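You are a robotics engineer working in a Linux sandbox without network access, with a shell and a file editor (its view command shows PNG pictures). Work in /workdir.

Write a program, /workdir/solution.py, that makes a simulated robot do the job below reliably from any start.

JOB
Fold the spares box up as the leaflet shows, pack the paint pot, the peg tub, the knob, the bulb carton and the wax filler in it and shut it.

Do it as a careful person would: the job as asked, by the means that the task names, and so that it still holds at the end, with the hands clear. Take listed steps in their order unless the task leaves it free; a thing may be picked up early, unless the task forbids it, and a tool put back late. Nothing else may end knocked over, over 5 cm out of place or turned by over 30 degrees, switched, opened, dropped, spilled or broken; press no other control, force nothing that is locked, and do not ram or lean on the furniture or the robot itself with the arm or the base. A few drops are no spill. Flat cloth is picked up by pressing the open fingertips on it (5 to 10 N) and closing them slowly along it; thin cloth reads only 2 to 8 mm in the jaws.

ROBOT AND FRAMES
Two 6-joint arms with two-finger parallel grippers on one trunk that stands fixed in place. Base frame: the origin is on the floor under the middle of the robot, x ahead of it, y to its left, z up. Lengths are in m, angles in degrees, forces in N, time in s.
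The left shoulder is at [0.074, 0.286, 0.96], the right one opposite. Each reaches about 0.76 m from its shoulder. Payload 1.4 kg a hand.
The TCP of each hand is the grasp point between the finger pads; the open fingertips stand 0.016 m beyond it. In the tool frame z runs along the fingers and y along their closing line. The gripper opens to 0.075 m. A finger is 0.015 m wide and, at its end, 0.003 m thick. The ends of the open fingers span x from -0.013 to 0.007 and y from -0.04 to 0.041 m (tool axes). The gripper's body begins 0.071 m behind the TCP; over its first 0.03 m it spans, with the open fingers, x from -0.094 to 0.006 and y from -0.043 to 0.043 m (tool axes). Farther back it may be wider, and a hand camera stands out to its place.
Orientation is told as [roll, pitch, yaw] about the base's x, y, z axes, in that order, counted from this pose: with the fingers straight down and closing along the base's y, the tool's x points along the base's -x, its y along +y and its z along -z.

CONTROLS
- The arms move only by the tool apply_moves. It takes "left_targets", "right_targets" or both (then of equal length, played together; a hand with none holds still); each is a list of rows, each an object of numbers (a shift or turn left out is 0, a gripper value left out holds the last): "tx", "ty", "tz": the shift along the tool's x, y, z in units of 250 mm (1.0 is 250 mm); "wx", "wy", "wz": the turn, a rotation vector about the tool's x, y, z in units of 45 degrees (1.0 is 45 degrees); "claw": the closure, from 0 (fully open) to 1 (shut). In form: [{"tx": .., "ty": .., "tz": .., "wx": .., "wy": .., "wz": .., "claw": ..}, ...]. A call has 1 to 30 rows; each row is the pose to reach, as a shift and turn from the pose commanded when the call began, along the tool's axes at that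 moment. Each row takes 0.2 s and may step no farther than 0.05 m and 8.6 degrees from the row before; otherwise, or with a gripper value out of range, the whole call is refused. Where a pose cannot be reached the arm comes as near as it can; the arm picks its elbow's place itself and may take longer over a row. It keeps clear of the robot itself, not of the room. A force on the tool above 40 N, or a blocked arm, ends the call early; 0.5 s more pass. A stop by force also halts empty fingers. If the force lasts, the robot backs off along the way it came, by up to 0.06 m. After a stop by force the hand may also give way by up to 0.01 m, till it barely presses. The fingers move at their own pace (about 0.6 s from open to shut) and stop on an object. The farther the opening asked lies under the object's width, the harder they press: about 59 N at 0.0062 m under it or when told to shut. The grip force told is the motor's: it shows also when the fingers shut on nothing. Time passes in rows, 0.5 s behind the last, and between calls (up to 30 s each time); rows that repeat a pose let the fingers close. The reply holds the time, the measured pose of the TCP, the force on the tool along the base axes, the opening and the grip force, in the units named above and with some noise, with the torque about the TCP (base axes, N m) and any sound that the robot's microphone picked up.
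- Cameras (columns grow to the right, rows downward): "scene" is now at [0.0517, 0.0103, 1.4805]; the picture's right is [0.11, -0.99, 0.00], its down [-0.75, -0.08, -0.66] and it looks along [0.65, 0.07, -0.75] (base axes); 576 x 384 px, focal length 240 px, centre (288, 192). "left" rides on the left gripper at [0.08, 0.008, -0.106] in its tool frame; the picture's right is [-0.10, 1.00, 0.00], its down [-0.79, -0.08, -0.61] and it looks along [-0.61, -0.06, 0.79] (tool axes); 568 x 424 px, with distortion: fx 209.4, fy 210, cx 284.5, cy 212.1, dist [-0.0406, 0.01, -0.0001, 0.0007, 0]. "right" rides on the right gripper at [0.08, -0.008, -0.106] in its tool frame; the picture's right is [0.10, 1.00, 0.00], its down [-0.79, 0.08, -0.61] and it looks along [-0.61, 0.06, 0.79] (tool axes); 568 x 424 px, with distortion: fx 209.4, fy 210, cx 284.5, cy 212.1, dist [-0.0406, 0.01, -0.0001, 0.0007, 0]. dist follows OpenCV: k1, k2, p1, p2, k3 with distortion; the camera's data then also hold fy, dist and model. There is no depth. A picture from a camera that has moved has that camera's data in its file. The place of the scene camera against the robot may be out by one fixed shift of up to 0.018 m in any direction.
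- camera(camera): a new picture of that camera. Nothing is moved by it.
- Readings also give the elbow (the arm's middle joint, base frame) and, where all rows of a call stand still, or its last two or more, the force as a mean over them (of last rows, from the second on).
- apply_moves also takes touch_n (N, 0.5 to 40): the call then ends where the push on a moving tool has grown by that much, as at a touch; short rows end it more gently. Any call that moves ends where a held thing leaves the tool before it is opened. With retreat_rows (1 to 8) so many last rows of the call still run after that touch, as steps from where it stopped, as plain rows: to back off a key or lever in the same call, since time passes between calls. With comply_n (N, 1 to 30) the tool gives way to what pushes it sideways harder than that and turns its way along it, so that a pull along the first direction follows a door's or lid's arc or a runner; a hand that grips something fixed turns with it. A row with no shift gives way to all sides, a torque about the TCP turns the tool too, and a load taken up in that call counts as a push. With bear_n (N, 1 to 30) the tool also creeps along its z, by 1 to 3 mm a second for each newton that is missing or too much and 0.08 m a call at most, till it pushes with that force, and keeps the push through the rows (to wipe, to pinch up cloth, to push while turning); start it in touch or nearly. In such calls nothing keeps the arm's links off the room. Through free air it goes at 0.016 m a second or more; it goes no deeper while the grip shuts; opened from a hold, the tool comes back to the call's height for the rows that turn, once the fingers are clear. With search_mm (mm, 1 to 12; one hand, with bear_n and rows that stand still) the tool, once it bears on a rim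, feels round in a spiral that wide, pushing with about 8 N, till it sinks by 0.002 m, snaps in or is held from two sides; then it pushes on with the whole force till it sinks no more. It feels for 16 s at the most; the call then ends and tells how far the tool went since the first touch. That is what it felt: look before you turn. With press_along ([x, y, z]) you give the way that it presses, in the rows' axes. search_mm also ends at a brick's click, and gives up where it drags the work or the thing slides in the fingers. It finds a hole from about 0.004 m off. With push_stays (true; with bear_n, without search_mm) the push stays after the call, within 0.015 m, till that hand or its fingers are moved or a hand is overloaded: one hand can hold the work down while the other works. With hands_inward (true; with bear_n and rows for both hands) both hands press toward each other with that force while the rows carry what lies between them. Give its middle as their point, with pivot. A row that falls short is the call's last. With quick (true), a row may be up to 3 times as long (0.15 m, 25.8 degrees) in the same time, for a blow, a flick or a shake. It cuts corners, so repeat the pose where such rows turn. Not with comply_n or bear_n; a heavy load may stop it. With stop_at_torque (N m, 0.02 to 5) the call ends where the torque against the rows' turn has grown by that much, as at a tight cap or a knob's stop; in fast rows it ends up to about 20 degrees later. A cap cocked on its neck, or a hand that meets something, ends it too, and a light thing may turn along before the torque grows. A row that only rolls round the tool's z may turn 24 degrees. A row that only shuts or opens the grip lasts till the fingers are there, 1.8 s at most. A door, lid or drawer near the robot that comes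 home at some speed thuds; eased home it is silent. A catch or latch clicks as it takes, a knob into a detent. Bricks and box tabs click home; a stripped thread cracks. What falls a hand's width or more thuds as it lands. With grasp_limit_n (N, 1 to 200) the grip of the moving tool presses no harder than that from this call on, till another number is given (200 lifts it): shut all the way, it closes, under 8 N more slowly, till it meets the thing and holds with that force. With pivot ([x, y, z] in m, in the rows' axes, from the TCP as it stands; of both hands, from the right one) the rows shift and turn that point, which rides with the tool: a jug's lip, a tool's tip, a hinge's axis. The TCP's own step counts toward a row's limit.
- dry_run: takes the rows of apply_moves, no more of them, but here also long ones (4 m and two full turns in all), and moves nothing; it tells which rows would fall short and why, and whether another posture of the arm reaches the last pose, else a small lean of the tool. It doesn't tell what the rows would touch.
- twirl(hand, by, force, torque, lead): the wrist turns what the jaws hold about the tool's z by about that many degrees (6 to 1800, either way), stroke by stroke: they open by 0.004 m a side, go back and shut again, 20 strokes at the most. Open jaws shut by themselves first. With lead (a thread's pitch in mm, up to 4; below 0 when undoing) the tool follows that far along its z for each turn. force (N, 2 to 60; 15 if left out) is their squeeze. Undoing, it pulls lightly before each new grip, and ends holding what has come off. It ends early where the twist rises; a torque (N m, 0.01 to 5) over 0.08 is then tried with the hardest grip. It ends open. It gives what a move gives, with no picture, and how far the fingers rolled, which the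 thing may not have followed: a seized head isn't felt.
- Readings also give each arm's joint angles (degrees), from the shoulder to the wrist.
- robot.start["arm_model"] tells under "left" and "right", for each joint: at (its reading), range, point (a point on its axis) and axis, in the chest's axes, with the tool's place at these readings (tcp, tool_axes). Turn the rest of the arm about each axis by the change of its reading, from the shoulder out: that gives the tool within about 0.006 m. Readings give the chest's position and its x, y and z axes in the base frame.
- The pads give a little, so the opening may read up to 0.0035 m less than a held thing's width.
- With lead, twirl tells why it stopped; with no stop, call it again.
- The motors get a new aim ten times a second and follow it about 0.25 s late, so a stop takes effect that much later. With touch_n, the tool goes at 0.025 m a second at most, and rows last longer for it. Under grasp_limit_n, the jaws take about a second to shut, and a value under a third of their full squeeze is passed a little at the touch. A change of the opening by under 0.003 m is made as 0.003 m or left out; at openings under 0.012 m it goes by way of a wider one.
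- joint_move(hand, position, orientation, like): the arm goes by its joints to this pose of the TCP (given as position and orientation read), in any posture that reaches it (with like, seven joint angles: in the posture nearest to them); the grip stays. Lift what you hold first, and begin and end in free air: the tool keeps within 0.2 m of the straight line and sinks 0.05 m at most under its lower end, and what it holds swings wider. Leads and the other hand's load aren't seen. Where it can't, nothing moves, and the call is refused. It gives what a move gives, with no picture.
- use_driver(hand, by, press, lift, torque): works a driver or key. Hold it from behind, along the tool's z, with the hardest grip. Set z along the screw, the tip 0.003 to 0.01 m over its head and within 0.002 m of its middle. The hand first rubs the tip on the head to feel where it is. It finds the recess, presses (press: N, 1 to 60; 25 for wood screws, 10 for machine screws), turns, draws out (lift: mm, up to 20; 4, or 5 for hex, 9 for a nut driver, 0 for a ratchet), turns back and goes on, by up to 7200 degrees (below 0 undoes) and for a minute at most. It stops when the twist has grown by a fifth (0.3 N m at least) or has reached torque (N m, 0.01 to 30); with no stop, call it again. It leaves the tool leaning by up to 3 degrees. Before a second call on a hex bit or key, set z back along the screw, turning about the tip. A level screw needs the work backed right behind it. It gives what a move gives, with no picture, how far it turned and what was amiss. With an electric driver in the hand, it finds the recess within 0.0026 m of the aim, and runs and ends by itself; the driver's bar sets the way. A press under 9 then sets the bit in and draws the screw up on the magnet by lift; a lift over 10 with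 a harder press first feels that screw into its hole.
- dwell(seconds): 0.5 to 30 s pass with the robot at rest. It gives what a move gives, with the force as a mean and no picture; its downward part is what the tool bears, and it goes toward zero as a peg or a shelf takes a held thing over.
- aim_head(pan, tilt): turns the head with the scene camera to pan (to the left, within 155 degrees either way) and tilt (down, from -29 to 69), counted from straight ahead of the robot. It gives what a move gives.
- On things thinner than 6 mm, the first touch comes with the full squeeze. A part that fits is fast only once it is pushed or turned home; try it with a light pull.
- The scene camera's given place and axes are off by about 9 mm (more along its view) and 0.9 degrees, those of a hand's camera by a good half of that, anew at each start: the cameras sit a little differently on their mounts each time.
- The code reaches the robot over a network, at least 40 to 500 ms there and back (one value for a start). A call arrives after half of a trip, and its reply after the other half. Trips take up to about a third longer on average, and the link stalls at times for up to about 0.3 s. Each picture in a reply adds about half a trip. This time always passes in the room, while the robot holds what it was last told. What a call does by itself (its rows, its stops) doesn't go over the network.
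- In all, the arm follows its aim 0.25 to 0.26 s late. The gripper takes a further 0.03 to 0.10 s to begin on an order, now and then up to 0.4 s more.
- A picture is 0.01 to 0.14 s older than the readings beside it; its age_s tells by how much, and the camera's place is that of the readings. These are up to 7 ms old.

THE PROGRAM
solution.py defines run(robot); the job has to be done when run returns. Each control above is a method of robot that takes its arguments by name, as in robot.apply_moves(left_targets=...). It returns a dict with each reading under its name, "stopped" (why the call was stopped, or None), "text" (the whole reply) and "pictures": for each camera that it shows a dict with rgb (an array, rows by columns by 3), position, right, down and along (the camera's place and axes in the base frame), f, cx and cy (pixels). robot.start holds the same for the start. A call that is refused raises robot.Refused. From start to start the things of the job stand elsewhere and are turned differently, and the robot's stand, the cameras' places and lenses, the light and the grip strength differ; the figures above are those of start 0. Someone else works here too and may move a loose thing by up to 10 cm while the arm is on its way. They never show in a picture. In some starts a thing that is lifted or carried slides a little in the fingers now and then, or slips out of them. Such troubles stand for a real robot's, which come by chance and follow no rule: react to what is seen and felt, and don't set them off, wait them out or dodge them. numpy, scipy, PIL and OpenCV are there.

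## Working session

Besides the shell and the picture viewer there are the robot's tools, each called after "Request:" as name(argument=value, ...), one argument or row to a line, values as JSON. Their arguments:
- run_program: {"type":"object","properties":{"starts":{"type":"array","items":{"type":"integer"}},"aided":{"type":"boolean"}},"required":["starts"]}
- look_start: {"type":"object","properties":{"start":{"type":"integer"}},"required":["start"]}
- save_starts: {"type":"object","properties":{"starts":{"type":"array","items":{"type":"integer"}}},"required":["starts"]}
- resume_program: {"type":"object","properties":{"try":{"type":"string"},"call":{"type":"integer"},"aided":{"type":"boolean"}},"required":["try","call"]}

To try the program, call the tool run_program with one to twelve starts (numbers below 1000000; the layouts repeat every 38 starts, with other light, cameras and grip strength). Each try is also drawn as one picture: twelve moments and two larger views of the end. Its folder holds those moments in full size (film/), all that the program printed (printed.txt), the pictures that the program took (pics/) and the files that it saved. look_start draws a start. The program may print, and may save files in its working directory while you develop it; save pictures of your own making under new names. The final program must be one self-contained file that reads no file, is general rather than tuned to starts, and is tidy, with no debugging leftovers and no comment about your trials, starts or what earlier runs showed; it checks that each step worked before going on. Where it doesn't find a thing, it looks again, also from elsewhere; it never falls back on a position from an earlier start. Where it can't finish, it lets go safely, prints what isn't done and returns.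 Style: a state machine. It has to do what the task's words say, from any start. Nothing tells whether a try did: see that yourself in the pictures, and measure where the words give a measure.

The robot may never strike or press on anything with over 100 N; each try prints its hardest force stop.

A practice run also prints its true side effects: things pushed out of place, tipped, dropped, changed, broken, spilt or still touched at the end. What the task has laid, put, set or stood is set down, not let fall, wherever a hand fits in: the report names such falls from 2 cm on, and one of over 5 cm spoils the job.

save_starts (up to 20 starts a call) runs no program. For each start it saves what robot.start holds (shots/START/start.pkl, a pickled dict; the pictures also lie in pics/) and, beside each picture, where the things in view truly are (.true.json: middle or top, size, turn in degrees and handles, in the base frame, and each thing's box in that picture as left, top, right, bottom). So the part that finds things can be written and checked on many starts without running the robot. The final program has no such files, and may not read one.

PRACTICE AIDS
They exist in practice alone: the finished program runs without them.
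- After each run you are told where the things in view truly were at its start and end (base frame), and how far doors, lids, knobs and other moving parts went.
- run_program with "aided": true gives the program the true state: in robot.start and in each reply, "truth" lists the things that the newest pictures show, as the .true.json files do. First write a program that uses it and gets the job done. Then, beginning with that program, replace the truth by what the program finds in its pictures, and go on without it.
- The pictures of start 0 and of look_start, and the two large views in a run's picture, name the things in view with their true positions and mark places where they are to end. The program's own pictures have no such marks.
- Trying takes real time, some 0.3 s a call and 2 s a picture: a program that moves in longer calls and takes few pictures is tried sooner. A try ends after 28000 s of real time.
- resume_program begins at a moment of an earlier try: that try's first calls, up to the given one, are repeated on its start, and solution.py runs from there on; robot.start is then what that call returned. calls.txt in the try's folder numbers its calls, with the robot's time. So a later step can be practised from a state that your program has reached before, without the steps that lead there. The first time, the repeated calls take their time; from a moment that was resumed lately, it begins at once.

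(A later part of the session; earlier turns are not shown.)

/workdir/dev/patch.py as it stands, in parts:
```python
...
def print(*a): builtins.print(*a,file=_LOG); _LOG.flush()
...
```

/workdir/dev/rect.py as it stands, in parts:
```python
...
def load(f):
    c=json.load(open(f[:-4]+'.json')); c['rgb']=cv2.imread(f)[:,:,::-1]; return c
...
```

```bash
cd /workdir; cat src/6_folds.py
```

```text
# ---------------------------------------------------------------------------------------------
# The folds. Each is written in the box frame; `do` is a Rehearsal or the Performer.
#
# A fresh crease is stiff and springs flat again unless it is bent past about 30 degrees. After
# that it is soft, and comes back to about two thirds of the fold: so all folds go well past square.
# ---------------------------------------------------------------------------------------------

SET_TIME = 7  # seconds for which a fold is held
ONE_CARD, DOUBLE_WALL = (0.001, 0.006), (0.005, 0.013)  # what the jaws read on them

# The flaps that are folded by gripping and twisting: the way up, and a frame on the crease.
FLAPS = {'left side': (LEFT, shift(0, SIDE_Y, CARD / 2)),
         'right side': (RIGHT, shift(0, -SIDE_Y, CARD / 2)),
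         'left lid wing': (LEFT, shift(0.21, WING_Y, CARD / 2)),
         'right lid wing': (RIGHT, shift(0.21, -WING_Y, CARD / 2)),
         'lid flap': (LEFT, shift(FLAP_X, 0, CARD / 2) @ turn(Z, -90))}


def flap_grip(name, angle, pitch):
    """Fingers on both faces of a flap that stands at this angle."""
    side, crease = FLAPS[name]
    return crease @ turn(X, side * angle) @ shift(y=side * 0.019) @ leaning(side, 90, pitch)


def wall_grip(side, angle, pitch):
    return flap_grip(f'{SIDE_NAME[side]} side', angle, pitch)


def front_grip(side, lean, along=0.035):
    """Fingers on both faces of the finished front wall."""
    return shift(-0.0735, side * along, 0.022) @ leaning(side, lean, 0, -90 * side)


def wall_holds(box):
    """Grips on the walls that stand, each with what the jaws should read."""
    holds = [(wall_grip(side, box.angles[f'{name} side'], pitch), ONE_CARD) for pitch in (15, 0, 30, -20)
             for side, name in SIDE_NAME.items() if box.angles[f'{name} side'] > 60]
    if box.angles['inner wall'] > 75:
        holds += [(front_grip(side, lean, 0.0), DOUBLE_WALL) for lean in (0, 20, -20) for side in SIDE_NAME]
    return holds


def nosed_up(angle):
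    """The box tipped on its front edge, so that the lid leaves the table."""
    return turn(Y, -angle, (-0.078, 0, 0))


def take(do, side, pose, gap, reads):
    """Come down over a wall, check on the way that the box still lies there, and grip it."""
    do.reach(side, backed(pose, 0.055), gap)
    do.look(side)
    do.move(side, [pose], gap)
    do.grip(side, reads)


def take_side_wall(do, side, pitch):
    take(do, side, wall_grip(side, do.angle(f'{SIDE_NAME[side]} side'), pitch), 0.04, ONE_CARD)


def let_go(do, side, pose, gap=0.025):
    do.jaws(side, gap)
    do.move(side, [backed(pose, 0.055)])
    do.leave(side)


def pin_pose(side, y, pitch):
    return shift(0, y, CARD) @ leaning(side, 20, pitch)


def pin(do, side, pose, force):
    """Hold the card down with closed fingers."""
    do.reach(side, backed(pose, 0.06), 0.0)
    do.look(side)
    do.move(side, [raised(pose, 0.01)])
    do.press(side, pose, force)
    return pose


def unpin(do, side, pose):
    do.move(side, [pose], step=0.008)
    do.move(side, [backed(pose, 0.07)])


def start_side_by_edge(do, side, pitch):
    """Pin one side and lift the blank by its other edge, till that side's crease has given."""
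    def on_edge(angle, push):
        (cos, sin), (half_cos, _) = cos_sin(angle), cos_sin(angle / 2)
        tip = shift(0, side * (SIDE_Y - 0.26 * cos + push * half_cos), (0.26 - push / 2) * sin)
        return tip @ turn(Y, -0.6 * angle - pitch) @ leaning(-side, 8) @ shift(y=side * FULL_GAP / 2)

    beside = on_edge(0, -0.018)
    do.reach(-side, raised(beside, 0.06), FULL_GAP)
    pinned = pin(do, side, pin_pose(side, side * 0.124, pitch), 18)
    do.move(-side, [raised(beside, 0.012)])
    floor = do.table_offset(-side, beside)
    path = [(0, 0.0), (0, 0.035)] + [(angle, 0.035 + angle * 2e-4) for angle in span(8, 46)]
    do.move(-side, [raised(on_edge(*at), floor - 0.001) for at in path], step=0.008)
    do.wait(2)
    path = [(angle, 0.03) for angle in span(38, 8)] + [(3, 0.025), (2, -0.015)]
    do.move(-side, [raised(on_edge(*at), floor) for at in path], step=0.012)
    do.move(-side, [raised(beside, 0.06)])
    unpin(do, side, pinned)


def start_side_by_wall(do, side, pitch):
    """Pin one side and lift the blank by the opposite wall, till that side's crease has given."""
    def lifted(angle):
        return turn(X, -side * angle, (0, side * SIDE_Y, CARD / 2)) @ wall_grip(-side, 85 - 0.7 * angle, pitch)

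    take_side_wall(do, -side, pitch)
    pinned = pin(do, side, pin_pose(side, side * 0.124, pitch), 17)
    do.move(-side, [lifted(angle) for angle in span(0, 60)])
    do.wait(2)
    do.move(-side, [lifted(angle) for angle in span(60, 0)])
    let_go(do, -side, lifted(0))
    unpin(do, side, pinned)


def scoop_pose(name, pitch, gap, out, height):
    """Open jaws aslant before a flap, the lower fingertip so far out from the crease."""
    side, crease = FLAPS[name]
    pose = crease @ shift(0, side * out, height - CARD / 2) @ leaning(side, 57, pitch)
    return pose @ shift(y=np.sign(pose[2, 1]) * gap / 2)


def twist_up(do, side, name, pitch, top):
    """Fold a gripped flap right over, which presses the rest of the box on the table."""
    do.move(side, [flap_grip(name, angle, pitch) for angle in span(45, top)])
    do.wait(SET_TIME)
    do.move(side, [flap_grip(name, angle, pitch) for angle in span(top, 88)])
    do.expect({name: 0.69 * top - 15})
    do.jaws(side, 0.025)
    do.move(side, [raised(flap_grip(name, 88, pitch), 0.055)])


def fold_side(do, side, pitch, helper_pitch):
    name = f'{SIDE_NAME[side]} side'
    if do.angle(f'{SIDE_NAME[-side]} side') > 50:
        start_side_by_wall(do, side, helper_pitch)
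    else:
        start_side_by_edge(do, side, helper_pitch)
    do.expect({name: max(9, do.angle(name))})
    do.reach(side, scoop_pose(name, pitch, 0.03, 0.062, 0.05), 0.03)
    pinned = pin(do, -side, pin_pose(-side, 0.0, helper_pitch), 12)
    do.look(side)
    do.move(side, [scoop_pose(name, pitch, 0.03, 0.06, 0.014)])
    floor = do.table_offset(side, scoop_pose(name, pitch, 0.03, 0.06, 0.003)) + 0.003
    path = ((0.058, 0.001), (0.042, 0.002), (0.031, 0.005), (0.023, 0.022), (0.015, 0.04), (0.006, 0.02))
    do.move(side, [scoop_pose(name, pitch, 0.03, out, floor + height) for out, height in path], step=0.008)
    do.move(side, [flap_grip(name, 45, pitch)])
    do.grip(side, ONE_CARD)
    unpin(do, -side, pinned)
    do.leave(-side)
    twist_up(do, side, name, pitch, 137)


def fold_ear(do, side, end, askew, pitch, helper_pitch):
    """Twist an ear in while the other hand holds the opposite wall. The jaws start askew to it."""
    name, wall = f'{SIDE_NAME[side]} {end} ear', f'{SIDE_NAME[side]} side'
    way = -1 if end == 'front' else 1

    def grip(wall_angle, angle, jaw_angle):
        panel = Box(np.eye(4), {wall: wall_angle, name: angle}).frame(name)
        askew_by = turn(Y, -way * (jaw_angle - angle))
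        return (panel @ shift(way * (EAR_X + 0.022), side * 0.13, CARD / 2) @ askew_by
                @ turn(X, -90 * side) @ turn(Z, 90 - 90 * way) @ leaning(side, 0, pitch))

    take_side_wall(do, -side, helper_pitch)
    first = do.angle(name)
    jaws = max(askew, first)
    do.reach(side, backed(grip(do.angle(wall), first, jaws), 0.05), 0.07)
    do.look(side)
    do.move(side, [grip(do.angle(wall), first, jaws)])
    do.move(side, [grip(77, first + (jaws - first) / 3, jaws)], 0.0)
    do.grip(side, ONE_CARD)
    do.move(side, [grip(76, angle, angle) for angle in span(jaws, 140)])
    do.wait(SET_TIME)
    do.move(side, [grip(76, angle, angle) for angle in span(140, 85)])
    do.expect({name: 80})
    let_go(do, side, grip(76, 85, 85))
    let_go(do, -side, wall_grip(-side, do.angle(f'{SIDE_NAME[-side]} side'), helper_pitch))


def raise_front_wall(do, side, slide, pitch):
    """Stand the box on its nose: the table then folds the front wall up."""
    def tipped(angle):
        nose = shift(slide * angle / 85, 0, -0.004 * min(1, angle / 10))
        wall = upright + (89 - upright) * min(1, angle / 20)
        return nose @ turn(Y, -angle, (-WALL_X, 0, CARD / 2)) @ shift(x=0.01) @ wall_grip(side, wall, pitch)

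    upright = do.angle(f'{SIDE_NAME[side]} side')
    take(do, side, tipped(0), 0.04, ONE_CARD)
    do.move(side, [tipped(angle) for angle in span(0, 85)])
    do.wait(SET_TIME)
    do.move(side, [tipped(angle) for angle in span(85, 0)])
    do.expect({'front wall': 40})
    let_go(do, side, tipped(0))


def roll_front_wall(do, side, lean, helper_pitch):
    """Push the front flap up and over the ears with the back of a finger, then pinch it home."""
    def inner_tip(x, z, gap):
        pose = shift(x, side * 0.03, z) @ leaning(side, lean, 0, -90 * side)
        return pose @ shift(y=-np.sign(pose[0, 1]) * gap / 2)

    def behind_edge(angle):
        cos, sin = cos_sin(angle)
        return -WALL_X - 0.1 * cos - 0.004, 0.1 * sin - 0.013

    take_side_wall(do, -side, helper_pitch)
    do.move(-side, [wall_grip(-side, 90, helper_pitch)])
    first = min(do.angle('front wall'), 60)
    x, z = behind_edge(first)
    do.reach(side, inner_tip(x - 0.018, z + 0.05, 0), 0.0)
    path = [(x - 0.018, z)] + [behind_edge(angle) for angle in span(first, 90, 12)]
    path += [(-0.0735 + 0.036 * sin, 0.05 + 0.036 * cos) for cos, sin in map(cos_sin, (0, 20))]
    do.move(side, [inner_tip(*at, 0) for at in path], step=0.012)
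    do.move(side, [inner_tip(-0.0735 + 0.036 * sin, 0.05 + 0.036 * cos, 0.05)
                   for cos, sin in map(cos_sin, (45, 70, 90))], 0.05, step=0.012)
    do.expect({'front wall': 90, 'wall top': 70, 'inner wall': 30})
    let_go(do, -side, wall_grip(-side, 90, helper_pitch))
    for x, z, gap in ((-0.043, 0.03, 0.05), (-0.05, 0.025, 0.04), (-0.052, 0.01, 0.036),
                      (-0.056, -0.003, 0.029), (-0.06, -0.008, 0.022), (-0.062, 0.017, 0.02)):
        do.move(side, [inner_tip(x, z, gap)], gap, step=0.012)
    click_inner_wall(do, side, lean)


def click_inner_wall(do, side, lean):
    """Pinch the double wall, and let the pads creep down it: they drag the tabs into their slots."""
    low = raised(front_grip(side, lean, 0.03), -0.007)
    do.jaws(side, 0.0)
    for squeeze in (15, 12, 20, 20):
        do.jaws(side, 0.028)
        do.sink(side, low)
        if do.pinch(side, 0.0088):
            do.jaws(side, 0.0, squeeze)
            for force in span(squeeze, 1.65 * squeeze, 3.5):
                do.press(side, low, force)
                if do.heard('click') or do.tip(side)[2] < 0.005:
                    break
            do.move(side, [low], step=0.008)
        if do.heard('click'):
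            break
    else:
        raise Setback('the tabs did not click home')
    do.expect({'front wall': 90, 'wall top': 80, 'inner wall': 100}
              | {f'{name} {part}': 89 for name in SIDE_NAME.values() for part in ('side', 'front ear')})
    let_go(do, side, low, 0.03)


def fold_lid_flap(do, name, pitch, lean, along):
    """One hand tips the box, so that the other gets a finger under a flap of the lid."""
    side = FLAPS[name][0]
    hold = front_grip(-side, lean, along)
    do.reach(side, scoop_pose(name, pitch, 0.06, 0.07, 0.05), 0.06)
    take(do, -side, hold, 0.035, DOUBLE_WALL)
    do.look(side)
    do.move(-side, [nosed_up(7) @ hold])
    do.move(side, [scoop_pose(name, pitch, 0.06, 0.07, 0.016)])
    floor = do.table_offset(side, scoop_pose(name, pitch, 0.06, 0.07, 0.003)) + 0.003
    do.move(side, [scoop_pose(name, pitch, 0.06, 0.018, floor + 0.002)], step=0.01)
    do.move(-side, [hold])
    do.move(side, [scoop_pose(name, pitch, 0.03, out, floor + 0.02) for out in (0.014, 0.006)], 0.03, step=0.008)
    do.move(side, [flap_grip(name, 45, pitch)])
    do.grip(side, ONE_CARD)
    if name != 'lid flap':
        let_go(do, -side, hold, 0.03)
    twist_up(do, side, name, pitch, 145)
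    if name == 'lid flap':
        overfold_lid_flap(do, side, pitch)
        let_go(do, -side, hold, 0.03)


def overfold_lid_flap(do, side, pitch):
    """Press the flap flat on the lid, so that it comes to lean inward and clears the front wall."""
    def panel(angle):
        return FLAPS['lid flap'][1] @ turn(X, angle)

    def finger(angle, off=0.003):
        tip = carry(panel(angle), np.array([[0, 0.027, -off]]))[0]
        return shift(*tip) @ turn(Z, -90) @ leaning(side, 0, pitch)

    behind = finger(90, 0.024)
    do.move(side, [raised(behind, 0.04)], 0.0)
    do.move(side, [behind])
    do.lever(side, [finger(angle) for angle in span(90, 172, 2)], 0.007, 9)
    do.press(side, finger(178), 6)
    do.wait(SET_TIME + 2)
    do.move(side, [finger(angle, 0.006) for angle in span(176, 95, 15)] + [raised(behind, 0.04)], step=0.015)
    do.expect({'lid flap': 104})


def behind_lid(side, angle, x, pitch, y=0.075, off=0.003):
    """Closed fingers from one side at the lid's outer face, when it has been raised by an angle."""
    lid = Box(np.eye(4), {'back wall': min(angle, 90), 'lid': max(angle - 90, 0)}).frame('lid')
    tip = carry(lid, np.array([[x, side * y, -off]]))[0]
    return shift(*tip) @ leaning(side, 48, pitch - min(angle, 110) / 5)


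def raise_back_wall(do, side, pitch, lean, along):
    """Tip the box, put closed fingers under the lid close to the back wall, and lever it up."""
    def rod(angle, **place):
        return behind_lid(side, angle, 0.165, pitch, **place)

    hold = front_grip(-side, lean, along)
    do.reach(side, raised(rod(0, y=0.15), 0.07), 0.0)
    take(do, -side, hold, 0.035, DOUBLE_WALL)
    do.look(side)
    do.move(-side, [nosed_up(9) @ hold])
    do.move(side, [rod(0, y=0.15, off=-0.007), rod(0, y=0.085, off=-0.007)], step=0.012)
    do.move(-side, [raised(hold, -0.012)])
    do.lever(side, [rod(angle) for angle in span(6, 87, 2)], 0.015, 12)
    do.wait(SET_TIME)
    do.move(side, [rod(angle, off=0.01) for angle in span(80, 40, 20)] + [rod(35, y=0.17, off=0.02)])
    do.expect({'back wall': 42, 'lid': 2})
    let_go(do, -side, hold, 0.03)


def shut_lid(do, side, pitch, lean, along):
    """Push the lid over. The box is held till the push on the lid keeps it on the table."""
    def rod(angle, **place):
        return behind_lid(side, angle, np.interp(angle, (60, 110), (0.225, 0.24)), pitch, **place)

    hold = front_grip(-side, lean, along)
    first = min(do.angle('back wall') + do.angle('lid'), 115)
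    do.reach(side, rod(first, y=0.15, off=0.035), 0.0)
    take(do, -side, hold, 0.035, DOUBLE_WALL)
    do.look(side)
    do.move(side, [rod(first, off=0.035)])
    do.lever(side, [rod(angle) for angle in span(first - 8, 137, 2)], 0.02, 8)
    do.expect({'back wall': 90, 'lid': 45})
    do.move(-side, [hold])
    let_go(do, -side, hold, 0.03)
    do.lever(side, [rod(angle) for angle in span(130, 178, 2)], 0.015, 8)
    do.press(side, rod(180), 10)
    do.wait(SET_TIME)
    do.expect({'lid': 90, 'lid flap': 98, 'left lid wing': 90, 'right lid wing': 90})
    do.move(side, [rod(180), rod(180, off=0.06)], step=0.01)
```

```bash
cd /workdir; cat src/7_performer.py src/9_job.py; cat dev/build dev/patch.py
```

```text
# ---------------------------------------------------------------------------------------------
# Carrying the steps out
# ---------------------------------------------------------------------------------------------

OWN_CAMERA, OTHER_CAMERA = (0.0007, 0.002), (0.003, 0.006)  # slack of a camera's shift and turn


class Performer:
    """Carries steps out with the rig, and keeps track of the box."""

    def __init__(self, rig, planner, box):
        self.rig, self.planner, self.box = rig, planner, box

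    def angle(self, name):
        return self.box.angles[name]

    def expect(self, angles):
        self.box = self.box.changed(angles)

    def move(self, side, poses, gap=None, step=0.02):
        self.rig.move(side, self.box.pose @ np.array(poses), gap, step)

    def travel(self, side, pose, gap=None, **load):
        """Take a hand through free air to a pose in the work frame."""
        rig, arm = self.rig, self.rig.arms[side]
        if arm.reach(pose)[1] < -0.004:
            raise Setback(f'the {arm.name} hand cannot reach')
        rig.swing(side, self.planner.route(side, rig.joints(side), arm.joints_for(pose),
                                           rig.joints(-side), self.box, **load), gap)

    def reach(self, side, pose, gap):
        self.travel(side, self.box.pose @ pose, gap)

    def leave(self, side):
        if norm(vector_from(inv(self.rig.pose(side)) @ watching_pose(side))) > 0.06:
            self.travel(side, watching_pose(side), FULL_GAP)

    def tip(self, side):
        return (inv(self.box.pose) @ self.rig.pose(side))[:3, 3]

    def table_offset(self, side, pose):
        """Press lightly on the table, and tell how much higher than in this pose the hand stays."""
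        self.press(side, raised(pose, -0.003), 2)
        return np.clip(self.tip(side)[2] - pose[2, 3], -0.002, 0.008)

    def wait(self, seconds):
        self.rig.wait(seconds)

    def jaws(self, side, gap, force=200):
        return self.rig.jaws(side, gap, force)

    def heard(self, sound):
        """Whether there was such a sound since the hands last came clear."""
        return sound in self.rig.sounds

    def grip(self, side, reads):
        gap = self.rig.jaws(side, 0.0)
        if not reads[0] < gap < reads[1]:
            raise Setback(f'the jaws read {gap * 1000:.0f} mm where they should hold the card')

    def push(self, side, poses, forces, step=0.01):
        """Move through poses against what resists with these forces."""
        forces = np.array(forces) @ self.box.pose[:3, :3].T
        self.rig.move(side, self.rig.arms[side].pushing(self.box.pose @ np.array(poses), forces), step=step)

    def press(self, side, pose, force):
        self.push(side, [pose], [-force * Z], 0.005)

    def lever(self, side, path, stride, most):
        """Follow a path against a crease, with no more than so many newtons. The arms are soft:
        the hand is led on from where it has got to, and the box gives with the hand that holds it."""
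        path = np.array(path)
        points = path[:, :3, 3]
        lengths = np.r_[0, np.cumsum(norm(np.diff(points, axis=0), axis=1))]
        tangents = unit(np.gradient(points, axis=0))
        rest, held_at = self.box.pose, self.rig.pose(-side)[:2, 3]
        force, last = 0.0, -stride
        while force <= most:
            self.box = self.box.changed(pose=shift(*self.rig.pose(-side)[:2, 3] - held_at) @ rest)
            at = norm(points - self.tip(side), axis=1).argmin()
            if lengths[at] > lengths[-1] - stride / 4:
                return
            gain, last = (lengths[at] - last) / stride, max(last, lengths[at])
            force = max(0.0, force + np.interp(gain, (0.2, 0.9, 2), (1, 0, -1.5)))
            ahead = min(np.searchsorted(lengths, lengths[at] + stride), len(path) - 1)
            self.push(side, [path[ahead]], [force * tangents[(at + ahead) // 2]], 0.015)
        if lengths[at] < lengths[-1] - stride:
            raise Setback('the card does not give way')

    def sink(self, side, pose):
        """Lower the hand against friction, no harder than it takes to get to the pose."""
        for force in range(0, 12, 2):
            self.press(side, pose, force)
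            if self.tip(side)[2] < pose[2, 3] + 0.001:
                break
        self.move(side, [pose])

    def pinch(self, side, gap):
        """Squeeze and ease off, over and over, till the jaws come this close. Tells if they did."""
        for _ in range(12):
            if self.jaws(side, 0.0) < gap and self.rig.grip_force(side) > 42:
                return True
            self.jaws(side, self.rig.gap(side) + 0.004)
        return False

    def track(self, pictures, slacks, place_slack, crease_slack, reaches):
        """Fit the box to pictures. Returns the cameras' poses and how well the edges agree."""
        creases = [crease_slack if self.angle(name) > 3 else crease_slack / 5 for name in BLANK.names[1:]]
        self.box, poses, _ = fit_box(self.box, pictures, np.r_[place_slack, creases], slacks, reaches)
        found, expected = agreement(self.box, pictures, poses).sum(1)
        return poses, found / max(expected, 1)

    def look(self, side):
        """Find the box again as this hand sees it, just before the hand goes for it."""
        before = place_of(self.box.pose)
        pictures = [self.rig.picture(side), self.rig.picture()]
        agreed = self.track(pictures, (OWN_CAMERA, OTHER_CAMERA), (0.006, 0.006, 2), 5,
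                            (0.012, 0.008, 0.005, 0.003, 0.003))[1]
        if agreed < 0.55 or distance_between(place_of(self.box.pose), before) > 0.03:
            raise Setback('the box is not where it was')

    def inspect(self, doubtful=()):
        """With both hands clear, find the box and how far these creases are folded."""
        for side in (LEFT, RIGHT):
            self.leave(side)
        self.rig.sounds = ''
        pictures = [self.rig.picture(side) for side in (None, LEFT, RIGHT)]
        slacks = [OTHER_CAMERA] * 3
        self.track(pictures, slacks, (0.02, 0.02, 6), 8, (0.03, 0.02, 0.012, 0.006, 0.003))

    def slide(self, goal):
        """Slide the box towards a place, as far as one hand can: by a wall, if one stands."""
        side, hold, reads, path = self.planner.slide_hold(self.box, self.planner.slide_path(self.box, goal))
        if reads:
            take(self, side, hold, 0.04, reads)
        else:
            pin(self, side, hold, 3)
        path += (place_of(self.box.pose) - path[0]) * np.linspace(1, 0, len(path))[:, None]
        drag = 1.5 * unit((path[-1] - path[0]) * [1, 1, 0]) - 3 * Z
        aim = self.rig.arms[side].pushing(placed(*path.T) @ hold, drag * (not reads))
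        self.rig.move(side, aim, step=0.015)
        self.box = self.box.changed(pose=placed(*path[-1]))
        if reads:
            let_go(self, side, hold)
        else:
            unpin(self, side, hold)


# ---------------------------------------------------------------------------------------------
# The job as a state machine: each state is a method that returns the next one
# ---------------------------------------------------------------------------------------------

# The leaflet's steps in their order; the folds within one step are free. For each fold: the angles
# that show it done, its moves, and the styles in which these can be made, the best first.
Fold = collections.namedtuple('Fold', 'least step styles')
LEAFLET = [
    {f'{name} side': Fold({f'{name} side': 62}, partial(fold_side, side=side),
                          dict(pitch=(20, 30, 10, 0), helper_pitch=(15, 0, 30)))
     for side, name in SIDE_NAME.items()},
    {f'{name} {end} ear': Fold({f'{name} {end} ear': 60}, partial(fold_ear, side=side, end=end),
                               dict(askew=(45,), pitch=(0, 10, -10, 20, -20), helper_pitch=(20,)))
     for side, name in SIDE_NAME.items() for end in ('front', 'back')},
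    {'front wall': Fold({'front wall': 25}, raise_front_wall,
                        dict(side=(LEFT, RIGHT), slide=(0.09, 0.05, 0.12), pitch=(-15,)))},
    {'inner wall': Fold({'front wall': 80, 'wall top': 60, 'inner wall': 75}, roll_front_wall,
                        dict(side=(RIGHT, LEFT), lean=(0, 10), helper_pitch=(0, -15, 15)))},
    {name: Fold({name: 75}, partial(fold_lid_flap, name=name),
                dict(pitch=(30, 38, 20), lean=(0, 20), along=(0.035,)))
     for name in ('lid flap', 'left lid wing', 'right lid wing')},
    {'back wall': Fold({'back wall': 25}, raise_back_wall,
                       dict(side=(LEFT, RIGHT), pitch=(20, 30), lean=(0, 20), along=(0.04,)))},
    {'lid': Fold({'back wall': 82, 'lid': 82}, shut_lid,
                 dict(side=(LEFT, RIGHT), pitch=(25, 35, 15), lean=(40, 20, 0), along=(0.06,)))}]
FOLDS = {name: fold for step in LEAFLET for name, fold in step.items()}
MOST_TRIES, MOST_SETBACKS = 4, 25


class Job:
    def __init__(self, robot):
        self.rig = Rig(robot)
        self.room = self.planner = self.do = self.task = self.style = self.to_fold = None
        self.tries = collections.Counter()

    def run(self, state):
        while state:
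            try:
                state = state()
            except Setback as setback:
                print(f'Setback: {setback}.')
                self.tries['setbacks'] += 1
                state = self.recover if self.tries['setbacks'] < MOST_SETBACKS else self.give_up

    def survey(self):
        """Clear the view, and find the blank, the table's edges and what else stands there."""
        rig = self.rig
        for side, arm in rig.arms.items():
            x, y, _ = rig.pose(side)[:3, 3]
            lifted = (shift(max(x, 0.3), y, 0.3) @ turn(Z, np.degrees(np.arctan2(y - arm.foot[1], 0.25)))
                      @ leaning(side, pitch=30))
            rig.swing(side, [arm.joints_for(pose) for pose in (lifted, parked_pose(side))], FULL_GAP)
        rig.reading = rig.robot.aim_head(**HEAD)
        rig.scene_error, rig.colours = np.eye(4), {}
        picture = rig.picture()
        blank, poses, _ = fit_box(search_blank(picture), [picture], np.r_[0.02, 0.02, 4, FIXED_CREASES],
                                  [(0.012, 0.015)], (0.02, 0.02, 0.01, 0.006, 0.003, 0.003))
        found, expected = agreement(blank, [picture], poses).sum(1)
        if found < max(60, 0.7 * expected):
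            raise Setback('the flat blank is not to be seen')
        rig.scene_error, picture.pose = inv(picture.pose) @ poses[0], poses[0]
        rig.colours[None] = picture.card_colours(blank)
        self.room = Room(picture, blank)
        board = MAP_POINTS[self.room.board].mean(0)
        self.room.spares = np.array([fit_spare(name, [picture], board, 0.17, BOARD_HEIGHT)[0][:3, 3]
                                     for name in SPARES])
        self.planner = Planner(rig, self.room)
        self.do = Performer(rig, self.planner, blank)
        return self.calibrate

    def calibrate(self):
        """Let each hand see the blank from all sides, to learn where the hands truly are."""
        rig, blank, sightings, fingertips = self.rig, self.do.box, [], {}
        for side in rig.arms:
            pictures = []
            for pose in self.planner.calibration_views(side, blank):
                self.do.travel(side, pose, FULL_GAP)
                pictures.append(rig.picture(side))
                sighting = sight_blank(pictures[-1], blank)
                if sighting:
                    sightings.append((side, pictures[-1], *sighting))
                    if sum(seen[0] == side for seen in sightings) == 1:
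                        calibrate(rig, sightings, fingertips)
            self.do.travel(side, parked_pose(side))
            colours = [picture.colours for by, picture, *_ in sightings if by == side]
            if len(colours) < 5:
                raise Setback('the blank was not seen often enough')
            fingertips[side], rig.colours[side] = fingertip_pixels(pictures), np.median(colours, 0)
        picture = rig.picture()
        found, expected = agreement(blank, [picture], [picture.pose]).sum(1)
        if found < 0.7 * expected:
            raise Setback('the blank was moved')
        calibrate(rig, sightings, fingertips)
        self.task = 'left side'
        return self.inspect

    def inspect(self):
        """See how far the job has got, and take up the first thing that is not done."""
        self.do.inspect(FOLDS[self.task].least if self.task in FOLDS else ())
        for step in LEAFLET:
            self.to_fold = [name for name, fold in step.items()
                            if any(self.do.angle(crease) < least for crease, least in fold.least.items())]
            if self.to_fold:
                return self.position
        return None

    def best_fold(self, places):
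        """Of the folds that are due, the first with ample room, or else the one with the most."""
        plans = []
        for name in self.to_fold:
            plans.append((*self.planner.choose(FOLDS[name].step, FOLDS[name].styles, self.do.box, places), name))
            if plans[-1][0] > AMPLE - 0.008:
                break
        return max(plans, key=lambda plan: plan[0])

    def position(self):
        """Slide the box to where both arms can do one of the folds that are due."""
        room, _, self.style, self.task = self.best_fold(place_of(self.do.box.pose)[None])
        if room < ENOUGH:
            best, place, _, task = self.best_fold(self.planner.places_for(self.do.box))
            if best > room + 0.005 and self.tries[task, 'slide'] < 5:
                self.tries[task, 'slide'] += 1
                self.do.slide(place)
                self.do.inspect()
                return self.position
        return self.fold

    def fold(self):
        self.tries[self.task] += 1
        if self.style is None or self.tries[self.task] > MOST_TRIES:
            return self.give_up
        FOLDS[self.task].step(self.do, **self.style)
        return self.inspect

    def recover(self):
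        """Let go of everything and draw back."""
        for side in self.rig.arms:
            self.rig.resync(side)
            if self.rig.pose(side)[2, 3] < 0.12:
                self.rig.jaws(side, max(self.rig.gap(side), 0.025))
                self.rig.move(side, [raised(backed(self.rig.pose(side), 0.03), 0.05)])
        return self.inspect if self.task else self.survey

    def give_up(self):
        print(f'Not done: {self.task}.')


def run(robot):
    job = Job(robot)
    job.run(job.survey)
#!/usr/bin/env python3
"""dev/build [final] [key=value ...] [resume=RUN:CALL] [exp=file]"""
import sys,glob,base64
src=''.join(open(f).read() for f in sorted(glob.glob('/workdir/src/[0-9]*.py')))
if sys.argv[1:]!=['final']:
    opt={k:(int(v) if v.lstrip('-').isdigit() else v) for k,v in (a.split('=') for a in sys.argv[1:])}; st=''
    if 'resume' in opt:
        r,c=opt['resume'].split(':'); d=sorted(glob.glob('/workdir/runs/%s*'%r))[0]; c=int(c); import pickle,zlib
        f=max((int(f.split('_')[-1][:-4]),f) for f in glob.glob(d+'/state_*.pkl') if int(f.split('_')[-1][:-4])<=c)[1]; S=pickle.loads(zlib.decompress(open(f,'rb').read()))
        for n,side,C,*_ in pickle.load(open(d+'/moves.pkl','rb')):
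            if S['n']<n<=c: S['rig']['commanded'][side]=C
        S['n']=c; st=base64.b64encode(zlib.compress(pickle.dumps(S))).decode(); print(f,S['state'])
    src+='\nOPT=%r\n'%opt+open('/workdir/dev/patch.py').read()+(open(opt['exp']).read() if 'exp' in opt else '')+'\nSTATE=%r\n'%st
compile(src,'s','exec'); open('/workdir/solution.py','w').write(src)
# ======================= DEV PATCH =======================
import builtins, pickle, time, base64, zlib, traceback
_LOG=open('log.txt','w')
def print(*a): builtins.print(*a,file=_LOG); _LOG.flush()
SHORT={'left side':'LS','right side':'RS','left front ear':'LFE','right front ear':'RFE','left back ear':'LBE','right back ear':'RBE','front wall':'FW','wall top':'WT','inner wall':'IW','back wall':'BW','lid':'LID','lid flap':'TK','left lid wing':'LW','right lid wing':'RW'}
class D: pics=0; n=0; truth={}; G=None; looks=[]; job=None; last={}; t=0
class Proxy:
    def __init__(s,r): s._r=r; s.start=r.start; s.Refused=r.Refused
    def __getattr__(s,k):
        f=getattr(s._r,k)
        def g(**kw):
            D.n+=1; r=f(**kw); D.t=r.get('t',D.t)
            if k=='camera':
                for t in r.get('truth') or []: D.truth[t['name']]=dict(t,call=D.n)
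                D.pics+=1; open('piclist.txt','a').write('%d %s\n'%(D.n,kw['camera']))
            else:
                x=[l for l in r['text'].split('\n') if l.strip() and not l.startswith(('left_','right_','chest','head','t:','left joints','right joints','stopped in'))]
                if r.get('stopped') or x: print('  #%d'%D.n,k,r.get('stopped') or '',' / '.join(x)[:260])
            return r
        return g
def true_box(since):
    T={k:v for k,v in D.truth.items() if v['call']>since}
    if 'spares box' not in T: return None,{},0
    b=T['spares box']; A=[(0,0)]; B=[b['centre'][:2]]
    for n,p in (('left side',(0,.1065)),('right side',(0,-.1065)),('front wall',(-.0766,0)),('back wall',(.0766,0))):
        if 'spares box '+n in T: A.append(p); B.append(T['spares box '+n]['pivot'][:2])
    A,B=np.array(A),np.array(B); yaw=b['yaw']+90
    if len(A)>2 and b['tilt']<3:
        a,c=A-A.mean(0),B-B.mean(0); yaw=np.degrees(np.arctan2((a[:,0]*c[:,1]-a[:,1]*c[:,0]).sum(),(a*c).sum()))
    P=placed(0,0,yaw); P[:2,3]=B.mean(0)-P[:2,:2]@A.mean(0)
    return (P if D.G is None else D.G@P),{k[11:]:v['now'] for k,v in T.items() if 'now' in v},b['tilt']
def fp(p): return '(%.3f %.3f %.1f)'%tuple(place_of(p))
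def snap(tag='',always=True):
    n=D.n; D.job.rig.robot.camera(camera='scene'); P,A,tilt=true_box(n)
    ch={k:v for k,v in A.items() if abs(v-D.last.get(k,0))>2}; D.last.update(ch)
    mv=P is not None and distance_between(place_of(P),D.last.get('P',np.zeros(3)))>.004
    if mv: D.last['P']=place_of(P)
    if always or ch or mv: print('  #%d'%D.n,tag,fp(P) if mv else '','tilt %d'%tilt if tilt else '',' '.join('%s=%.0f'%(SHORT[k],v) for k,v in ch.items()))
_pic=Rig.picture
def picture(self,side=None):
    p=_pic(self,side); p.call=D.n; p.index=D.pics-1; p.side=side; return p
Rig.picture=picture
def watch(name):
    f=getattr(Performer,name)
    def g(self,*a,**k):
        before=self.box; n=D.n; pics=[]; op=self.rig.picture; err=None; t0=time.process_time()
        self.rig.picture=lambda side=None:(pics.append(op(side)),pics[-1])[1]
        try: out=f(self,*a,**k)
        except Setback as e: err=e; out=None
        finally: del self.rig.picture
        if not pics:
            if err: raise err
            return out
        P,A,tilt=true_box(pics[0].call-1)
        D.looks.append(dict(kind=name,args=a,before=(before.pose,before.angles),after=(self.box.pose,self.box.angles),truth=(P,A,tilt),hands={s:(self.rig.pose(s),self.rig.gap(s),self.rig.joints(s)) for s in (1,-1)},
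            pics=[dict(call=p.call,index=p.index,side=p.side,pose=p.pose,colours=p.colours,f=p.focal[0],fy=p.focal[1],cx=p.centre[0],cy=p.centre[1],dist=p.distortion) for p in pics]))
        pickle.dump(D.looks,open('looks.pkl','wb'))
        if P is None: print(' %s #%d'%(name,D.n),fp(self.box.pose),' '.join('%s=%.0f'%(SHORT[k],v) for k,v in self.box.angles.items() if k!='floor' and abs(v-before.angles[k])>3),err or '')
        else:
            d=(place_of(self.box.pose)-place_of(P))*[1e3,1e3,1]
            if name=='inspect' or err or abs(d).max()>3 or any(abs(self.box.angles[k]-v)>5 for k,v in A.items()): print(' %s #%d'%(name,D.n),fp(P),'err %.0f %.0f %.1f'%tuple(d),'tilt %d'%tilt if tilt else '',' '.join('%s=%.0f%s'%(SHORT[k],v,'(%+.0f)'%(self.box.angles[k]-v) if abs(self.box.angles[k]-v)>3 else '') for k,v in A.items() if abs(v-D.last.get(k,0))>2 or abs(self.box.angles[k]-v)>5),err or '')
            D.last.update(A); D.last['P']=place_of(P)
            if OPT.get('truth'):
                self.box=Box(P if OPT['truth']>1 or err or abs(d).max()>6 else self.box.pose,before.angles|A); err=None
        if err: raise err
        return out
    setattr(Performer,name,g)
watch('look'); watch('inspect')
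def trace(name):
    f=getattr(Performer,name)
    def g(self,side,*a,**k):
        try: return f(self,side,*a,**k)
        finally:
            if OPT.get('snap') and (OPT['snap']==1 or any(w==D.job.task or w!='lid' and w in D.job.task for w in OPT['snap'].split(','))):
                r=self.rig; e=(inv(self.box.pose)@r.pose(side))[:3,3]-(inv(self.box.pose)@r.aim(side))[:3,3]; fr=traceback.extract_stack()[-2]
                snap('%s %s:%d %s lag%s g%.0f F%s'%(name,fr.name[:10],fr.lineno%100,'LR'[side<0],np.int32(np.round(e*1e3)),r.gap(side)*1e3,np.int32(r.reading[r.arms[side].name+'_contact_force'])),norm(e)>.008 and name=='move' or name in('grip','jaws') and .004<r.gap(side)<.02)
    setattr(Performer,name,g)
for _n in ('move','grip','push','jaws'): trace(_n)
_send=Rig.send; D.moves=[]
def send(self,side,poses,gap=None,**k):
    out=_send(self,side,poses,gap,**k); n=self.arms[side].name
    D.moves.append((D.n,side,self.commanded[side],self.read_pose(side),self.reading[n+'_contact_force'],self.reading[n+'_ft_torque']))
    return out
Rig.send=send
def save_state(job,state):
    r=job.rig; S=dict(state=state,n=D.n,G=D.G,rig={k:v for k,v in r.__dict__.items() if k not in('robot','reading','arms','picture')},arms={s:a.__dict__ for s,a in r.arms.items()},room=job.room.__dict__,box=(job.do.box.pose,job.do.box.angles),
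        job={k:v for k,v in job.__dict__.items() if k not in('rig','room','planner','do')})
    open('state_%03d.pkl'%D.n,'wb').write(zlib.compress(pickle.dumps(S)))
def stage(name):
    f=getattr(Job,name)
    def g(self):
        if name in('position','inspect','fold') or name.startswith(('pack','shut','pick')): save_state(self,name)
        if name in ('fold',): print('== %s #%d t=%.0f'%(self.task,D.n,D.t),fp(self.do.box.pose),self.style)
        elif name not in('inspect','position'): print('== %s #%d t=%.0f'%(name,D.n,D.t))
        if name=='position' and OPT.get('until') in self.to_fold: return None
        out=f(self)
        if name=='survey':
            P=true_box(0)[0]
            if P is not None: D.G=None; D.G=self.do.box.pose@inv(true_box(0)[0]); print('gauge',fp(D.G))
        return out
    g.__name__=name; setattr(Job,name,g)
for _n in [k for k,v in vars(Job).items() if callable(v) and v.__code__.co_argcount==1]: stage(_n)
_ch=Planner.choose
def choose(self,step,styles,box,places):
    r=_ch(self,step,styles,box,places)
    if len(places)>1: print('  choose',*getattr(step,'keywords',{}).values(),'room %.0f'%(r[0]*1e3),np.round(r[1],3),*(r[2] or {}).values())
    return r
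Planner.choose=choose
MOST_SETBACKS=OPT.get('setbacks',MOST_SETBACKS)
def run(robot):
    try:
        if STATE:
            S=pickle.loads(zlib.decompress(base64.b64decode(STATE))); job=D.job=Job.__new__(Job); r=job.rig=Rig.__new__(Rig); r.robot=Proxy(robot); r.sounds=''; r.__dict__.update(S['rig']); r.arms={s:Arm(s) for s in (1,-1)}
            for s in r.arms: r.arms[s].__dict__.update(S['arms'][s])
            D.G=S['G']; D.n=S['n']; r.wait(.5); job.room=Room.__new__(Room); job.room.__dict__=S['room']; job.planner=Planner(r,job.room); job.do=Performer(r,job.planner,Box(*S['box'])); job.__dict__.update(S['job']); job.tries['setbacks']=0
            if 'experiment' in globals(): save_state(job,S['state']); return experiment(job,job.do,r)
            job.run(getattr(job,OPT.get('state',S['state'])))
        else:
            job=D.job=Job(Proxy(robot)); job.run(job.survey)
    except Exception: print(traceback.format_exc()[-1500:])
    finally: pickle.dump(D.moves,open('moves.pkl','wb')); print('END #%d t=%.0f cpu=%.0f'%(D.n,D.t,time.process_time()))
```

```bash
cd /workdir; ls runs | tail -15; ls runs/075*; cat runs/075*/printed.txt | tail -40; dev/lg 075 | tail -40; ls start0/pics; cat shots/14/pics/*scene*.true.json | python3 -c "
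import json,sys
d=json.load(sys.stdin)
for t in (d if isinstance(d,list) else d.get('things',d)): print(t)
" | cut -c1-420
```

```text
061_start14
062_start14
063_start14
064_start14
065_start14
066_start14
067_start14
068_start14
069_start14
070_start14
071_start14
072_start14
073_start14
074_start14
075_start14
calls.txt
film
film.png
log.txt
looks.pkl
moves.pkl
piclist.txt
pics
printed.txt
solution.py
state_688.pkl
--- runs/075_start14
== lid #688 t=856 (0.403 -0.006 18.7) {'side': 1, 'pitch': 15, 'lean': 40, 'along': 0.06}
  #696 grip take:14 R lag[2 0 1] g9 F[0 0 0]   
 look #698 (0.407 -0.005 19.0) err -2 -1 -0.9  BW=40 LS=89(+6) 
  #702 push lever:87 L lag[-1  3 -6] g0 F[ 3  1 -1]   BW=49
  #704 push lever:87 L lag[ 3  5 -6] g0 F[ 4  1 -1]   BW=53
  #706 push lever:87 L lag[ 3  4 -7] g0 F[ 0  0 -1]   RBE=87 LBE=87 BW=58
  #708 push lever:87 L lag[ 3  4 -7] g0 F[ 0  1 -2] (0.408 -0.006 17.9)  LID=2 BW=62
  #710 push lever:87 L lag[ 4  4 -5] g0 F[1 0 0]   BW=67
  #712 push lever:87 L lag[ 4  3 -5] g0 F[ 2  1 -1]   BW=73
  #714 push lever:87 L lag[ 3  2 -4] g0 F[1 0 0]   LID=4 BW=79
  #716 push lever:87 L lag[ 4  2 -4] g0 F[ 4  0 -2]   RBE=89 LBE=89 BW=84 RW=85
  #720 push lever:87 L lag[ 8 -1  0] g0 F[3 1 0]   LID=12
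  #722 push lever:87 L lag[10 -2  0] g0 F[6 0 0]   LID=18
  #724 push lever:87 L lag[ 9 -2  0] g0 F[2 1 1]   LID=25
  #726 push lever:87 L lag[ 8 -2  2] g0 F[3 0 1]   LID=34
  #728 push lever:87 L lag[18 -5  8] g0 F[1 0 0]   LID=36
  #730 push lever:87 L lag[16 -5  9] g0 F[3 0 1] (0.405 -0.005 19.3)  LID=42 TK=112
  #736 jaws let_go:22 R lag[-1  0 -1] g30 F[0 0 0] (0.365 -0.005 48.5) tilt 1 LID=28 TK=104 BW=79
  #738 move let_go:23 R lag[-3  1 -2] g30 F[ 0  0 -1] (0.347 -0.023 53.2)  LID=25 BW=70
  #741 push lever:87 L lag[ 0 -1  1] g0 F[1 0 0] (0.327 -0.049 57.4)  RBE=87 LBE=87 LID=23 BW=60
  #743 push lever:87 L lag[2 0 3] g0 F[0 1 0] (0.323 -0.055 58.9)  
  #745 push lever:87 L lag[ 1 -1  3] g0 F[0 0 1] (0.320 -0.060 59.8)  BW=58
  #747 push lever:87 L lag[1 0 3] g0 F[0 0 0] (0.319 -0.063 60.9)  
  #749 push lever:87 L lag[2 0 3] g0 F[0 0 0] (0.318 -0.066 61.5)  LID=21 BW=54
  #751 push lever:87 L lag[1 0 4] g0 F[0 0 1]   BW=51
  #757 push press:68 L lag[ 1 -2  3] g0 F[ 1  0 -1]   BW=47
  #760 move shut_lid:99 L lag[ 0  2 -4] g0 F[ 0  0 -1] (0.309 -0.088 65.4)  
 inspect #764 (0.310 -0.094 62.5) err 64 82 -42.6  RS=89(-11) WT=78(-6) FW=90(-8) LID=19(+87) TK=104(-6) RW=85(+5) 
  #766 end   
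END #766 t=924 cpu=2
000_left.json
000_left.png
000_right.json
000_right.png
000_scene.json
000_scene.png
{'name': 'spares box', 'centre': [0.395, 0.037, 0.741], 'size': [0.213, 0.153, 0.003], 'yaw': -74.0, 'tilt': 0, 'foot_top_z': [0.74, 0.743], 'box': [205, 231, 276, 303]}
{'name': 'paint pot', 'centre': [0.708, -0.201, 0.77], 'size': [0.036, 0.036, 0.036], 'yaw': -90.0, 'tilt': 0, 'foot_top_z': [0.752, 0.788], 'box': [271, 171, 280, 182]}
{'name': 'spares box inside', 'top': [0.396, 0.037, 0.743], 'size': [0.186, 0.116], 'yaw': -74.0}
{'name': 'peg tub', 'centre': [0.686, -0.285, 0.765], 'size': [0.042, 0.042, 0.027], 'yaw': -90.0, 'tilt': 0, 'foot_top_z': [0.752, 0.779], 'box': [291, 171, 300, 182]}
{'name': 'knob', 'centre': [0.621, -0.201, 0.766], 'size': [0.03, 0.03, 0.028], 'yaw': -90.0, 'tilt': 0, 'foot_top_z': [0.752, 0.78], 'box': [278, 187, 286, 196]}
{'name': 'bulb carton', 'centre': [0.591, -0.283, 0.768], 'size': [0.052, 0.034, 0.032], 'yaw': -82.0, 'tilt': 0, 'foot_top_z': [0.752, 0.784], 'box': [296, 184, 311, 199]}
{'name': 'wax filler', 'centre': [0.518, -0.221, 0.762], 'size': [0.068, 0.022, 0.02], 'yaw': -95.0, 'tilt': 0, 'foot_top_z': [0.752, 0.772], 'box': [286, 205, 305, 215]}
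{'name': 'spares box wall top', 'centre': [0.272, 0.002, 0.741], 'moves': 'turns', 'axis': [-0.28, 0.96, 0.0], 'pivot': [0.276, 0.003, 0.741], 'now': -0.0, 'shut_open': [90.0, 0.0], 'box': [226, 274, 284, 318]}
{'name': 'spares box front wall', 'centre': [0.298, 0.009, 0.741], 'moves': 'turns', 'axis': [-0.28, 0.96, 0.0], 'pivot': [0.321, 0.016, 0.741], 'now': -0.0, 'shut_open': [90.0, 0.0], 'box': [218, 263, 285, 317]}
{'name': 'spares box inner wall', 'centre': [0.247, -0.006, 0.741], 'handles': [[0.233, -0.01, 0.741]], 'moves': 'turns', 'axis': [-0.28, 0.96, 0.0], 'pivot': [0.269, 0.001, 0.741], 'now': 0.0, 'shut_open': [90.0, 0.0], 'box': [227, 276, 292, 332]}
{'name': 'spares box left front ear', 'centre': [0.26, 0.133, 0.741], 'handles': [[0.241, 0.118, 0.741]], 'moves': 'turns', 'axis': [-0.28, 0.96, 0.0], 'pivot': [0.288, 0.142, 0.741], 'now': -0.0, 'shut_open': [90.0, 0.0], 'box': [203, 303, 225, 328]}
{'name': 'spares box right front ear', 'centre': [0.332, -0.116, 0.741], 'handles': [[0.309, -0.119, 0.741]], 'moves': 'turns', 'axis': [-0.28, 0.96, 0.0], 'pivot': [0.361, -0.109, 0.741], 'now': -0.0, 'shut_open': [90.0, 0.0], 'box': [277, 254, 294, 275]}
{'name': 'spares box left side', 'centre': [0.358, 0.162, 0.741], 'moves': 'turns', 'axis': [0.96, 0.28, 0.0], 'pivot': [0.365, 0.139, 0.741], 'now': 0.0, 'shut_open': [90.0, 0.0], 'box': [186, 264, 217, 311]}
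{'name': 'spares box right side', 'centre': [0.431, -0.088, 0.741], 'moves': 'turns', 'axis': [-0.96, -0.28, 0.0], 'pivot': [0.424, -0.065, 0.741], 'now': 0.0, 'shut_open': [90.0, 0.0], 'box': [254, 225, 286, 262]}
{'name': 'spares box back wall', 'centre': [0.491, 0.065, 0.741], 'moves': 'turns', 'axis': [0.28, -0.96, 0.0], 'pivot': [0.468, 0.058, 0.741], 'now': -0.0, 'shut_open': [90.0, 0.0]}
{'name': 'spares box left back ear', 'centre': [0.454, 0.189, 0.741], 'handles': [[0.476, 0.186, 0.741]], 'moves': 'turns', 'axis': [0.28, -0.96, 0.0], 'pivot': [0.429, 0.183, 0.741], 'now': 0.0, 'shut_open': [90.0, 0.0], 'box': [182, 252, 198, 271]}
```

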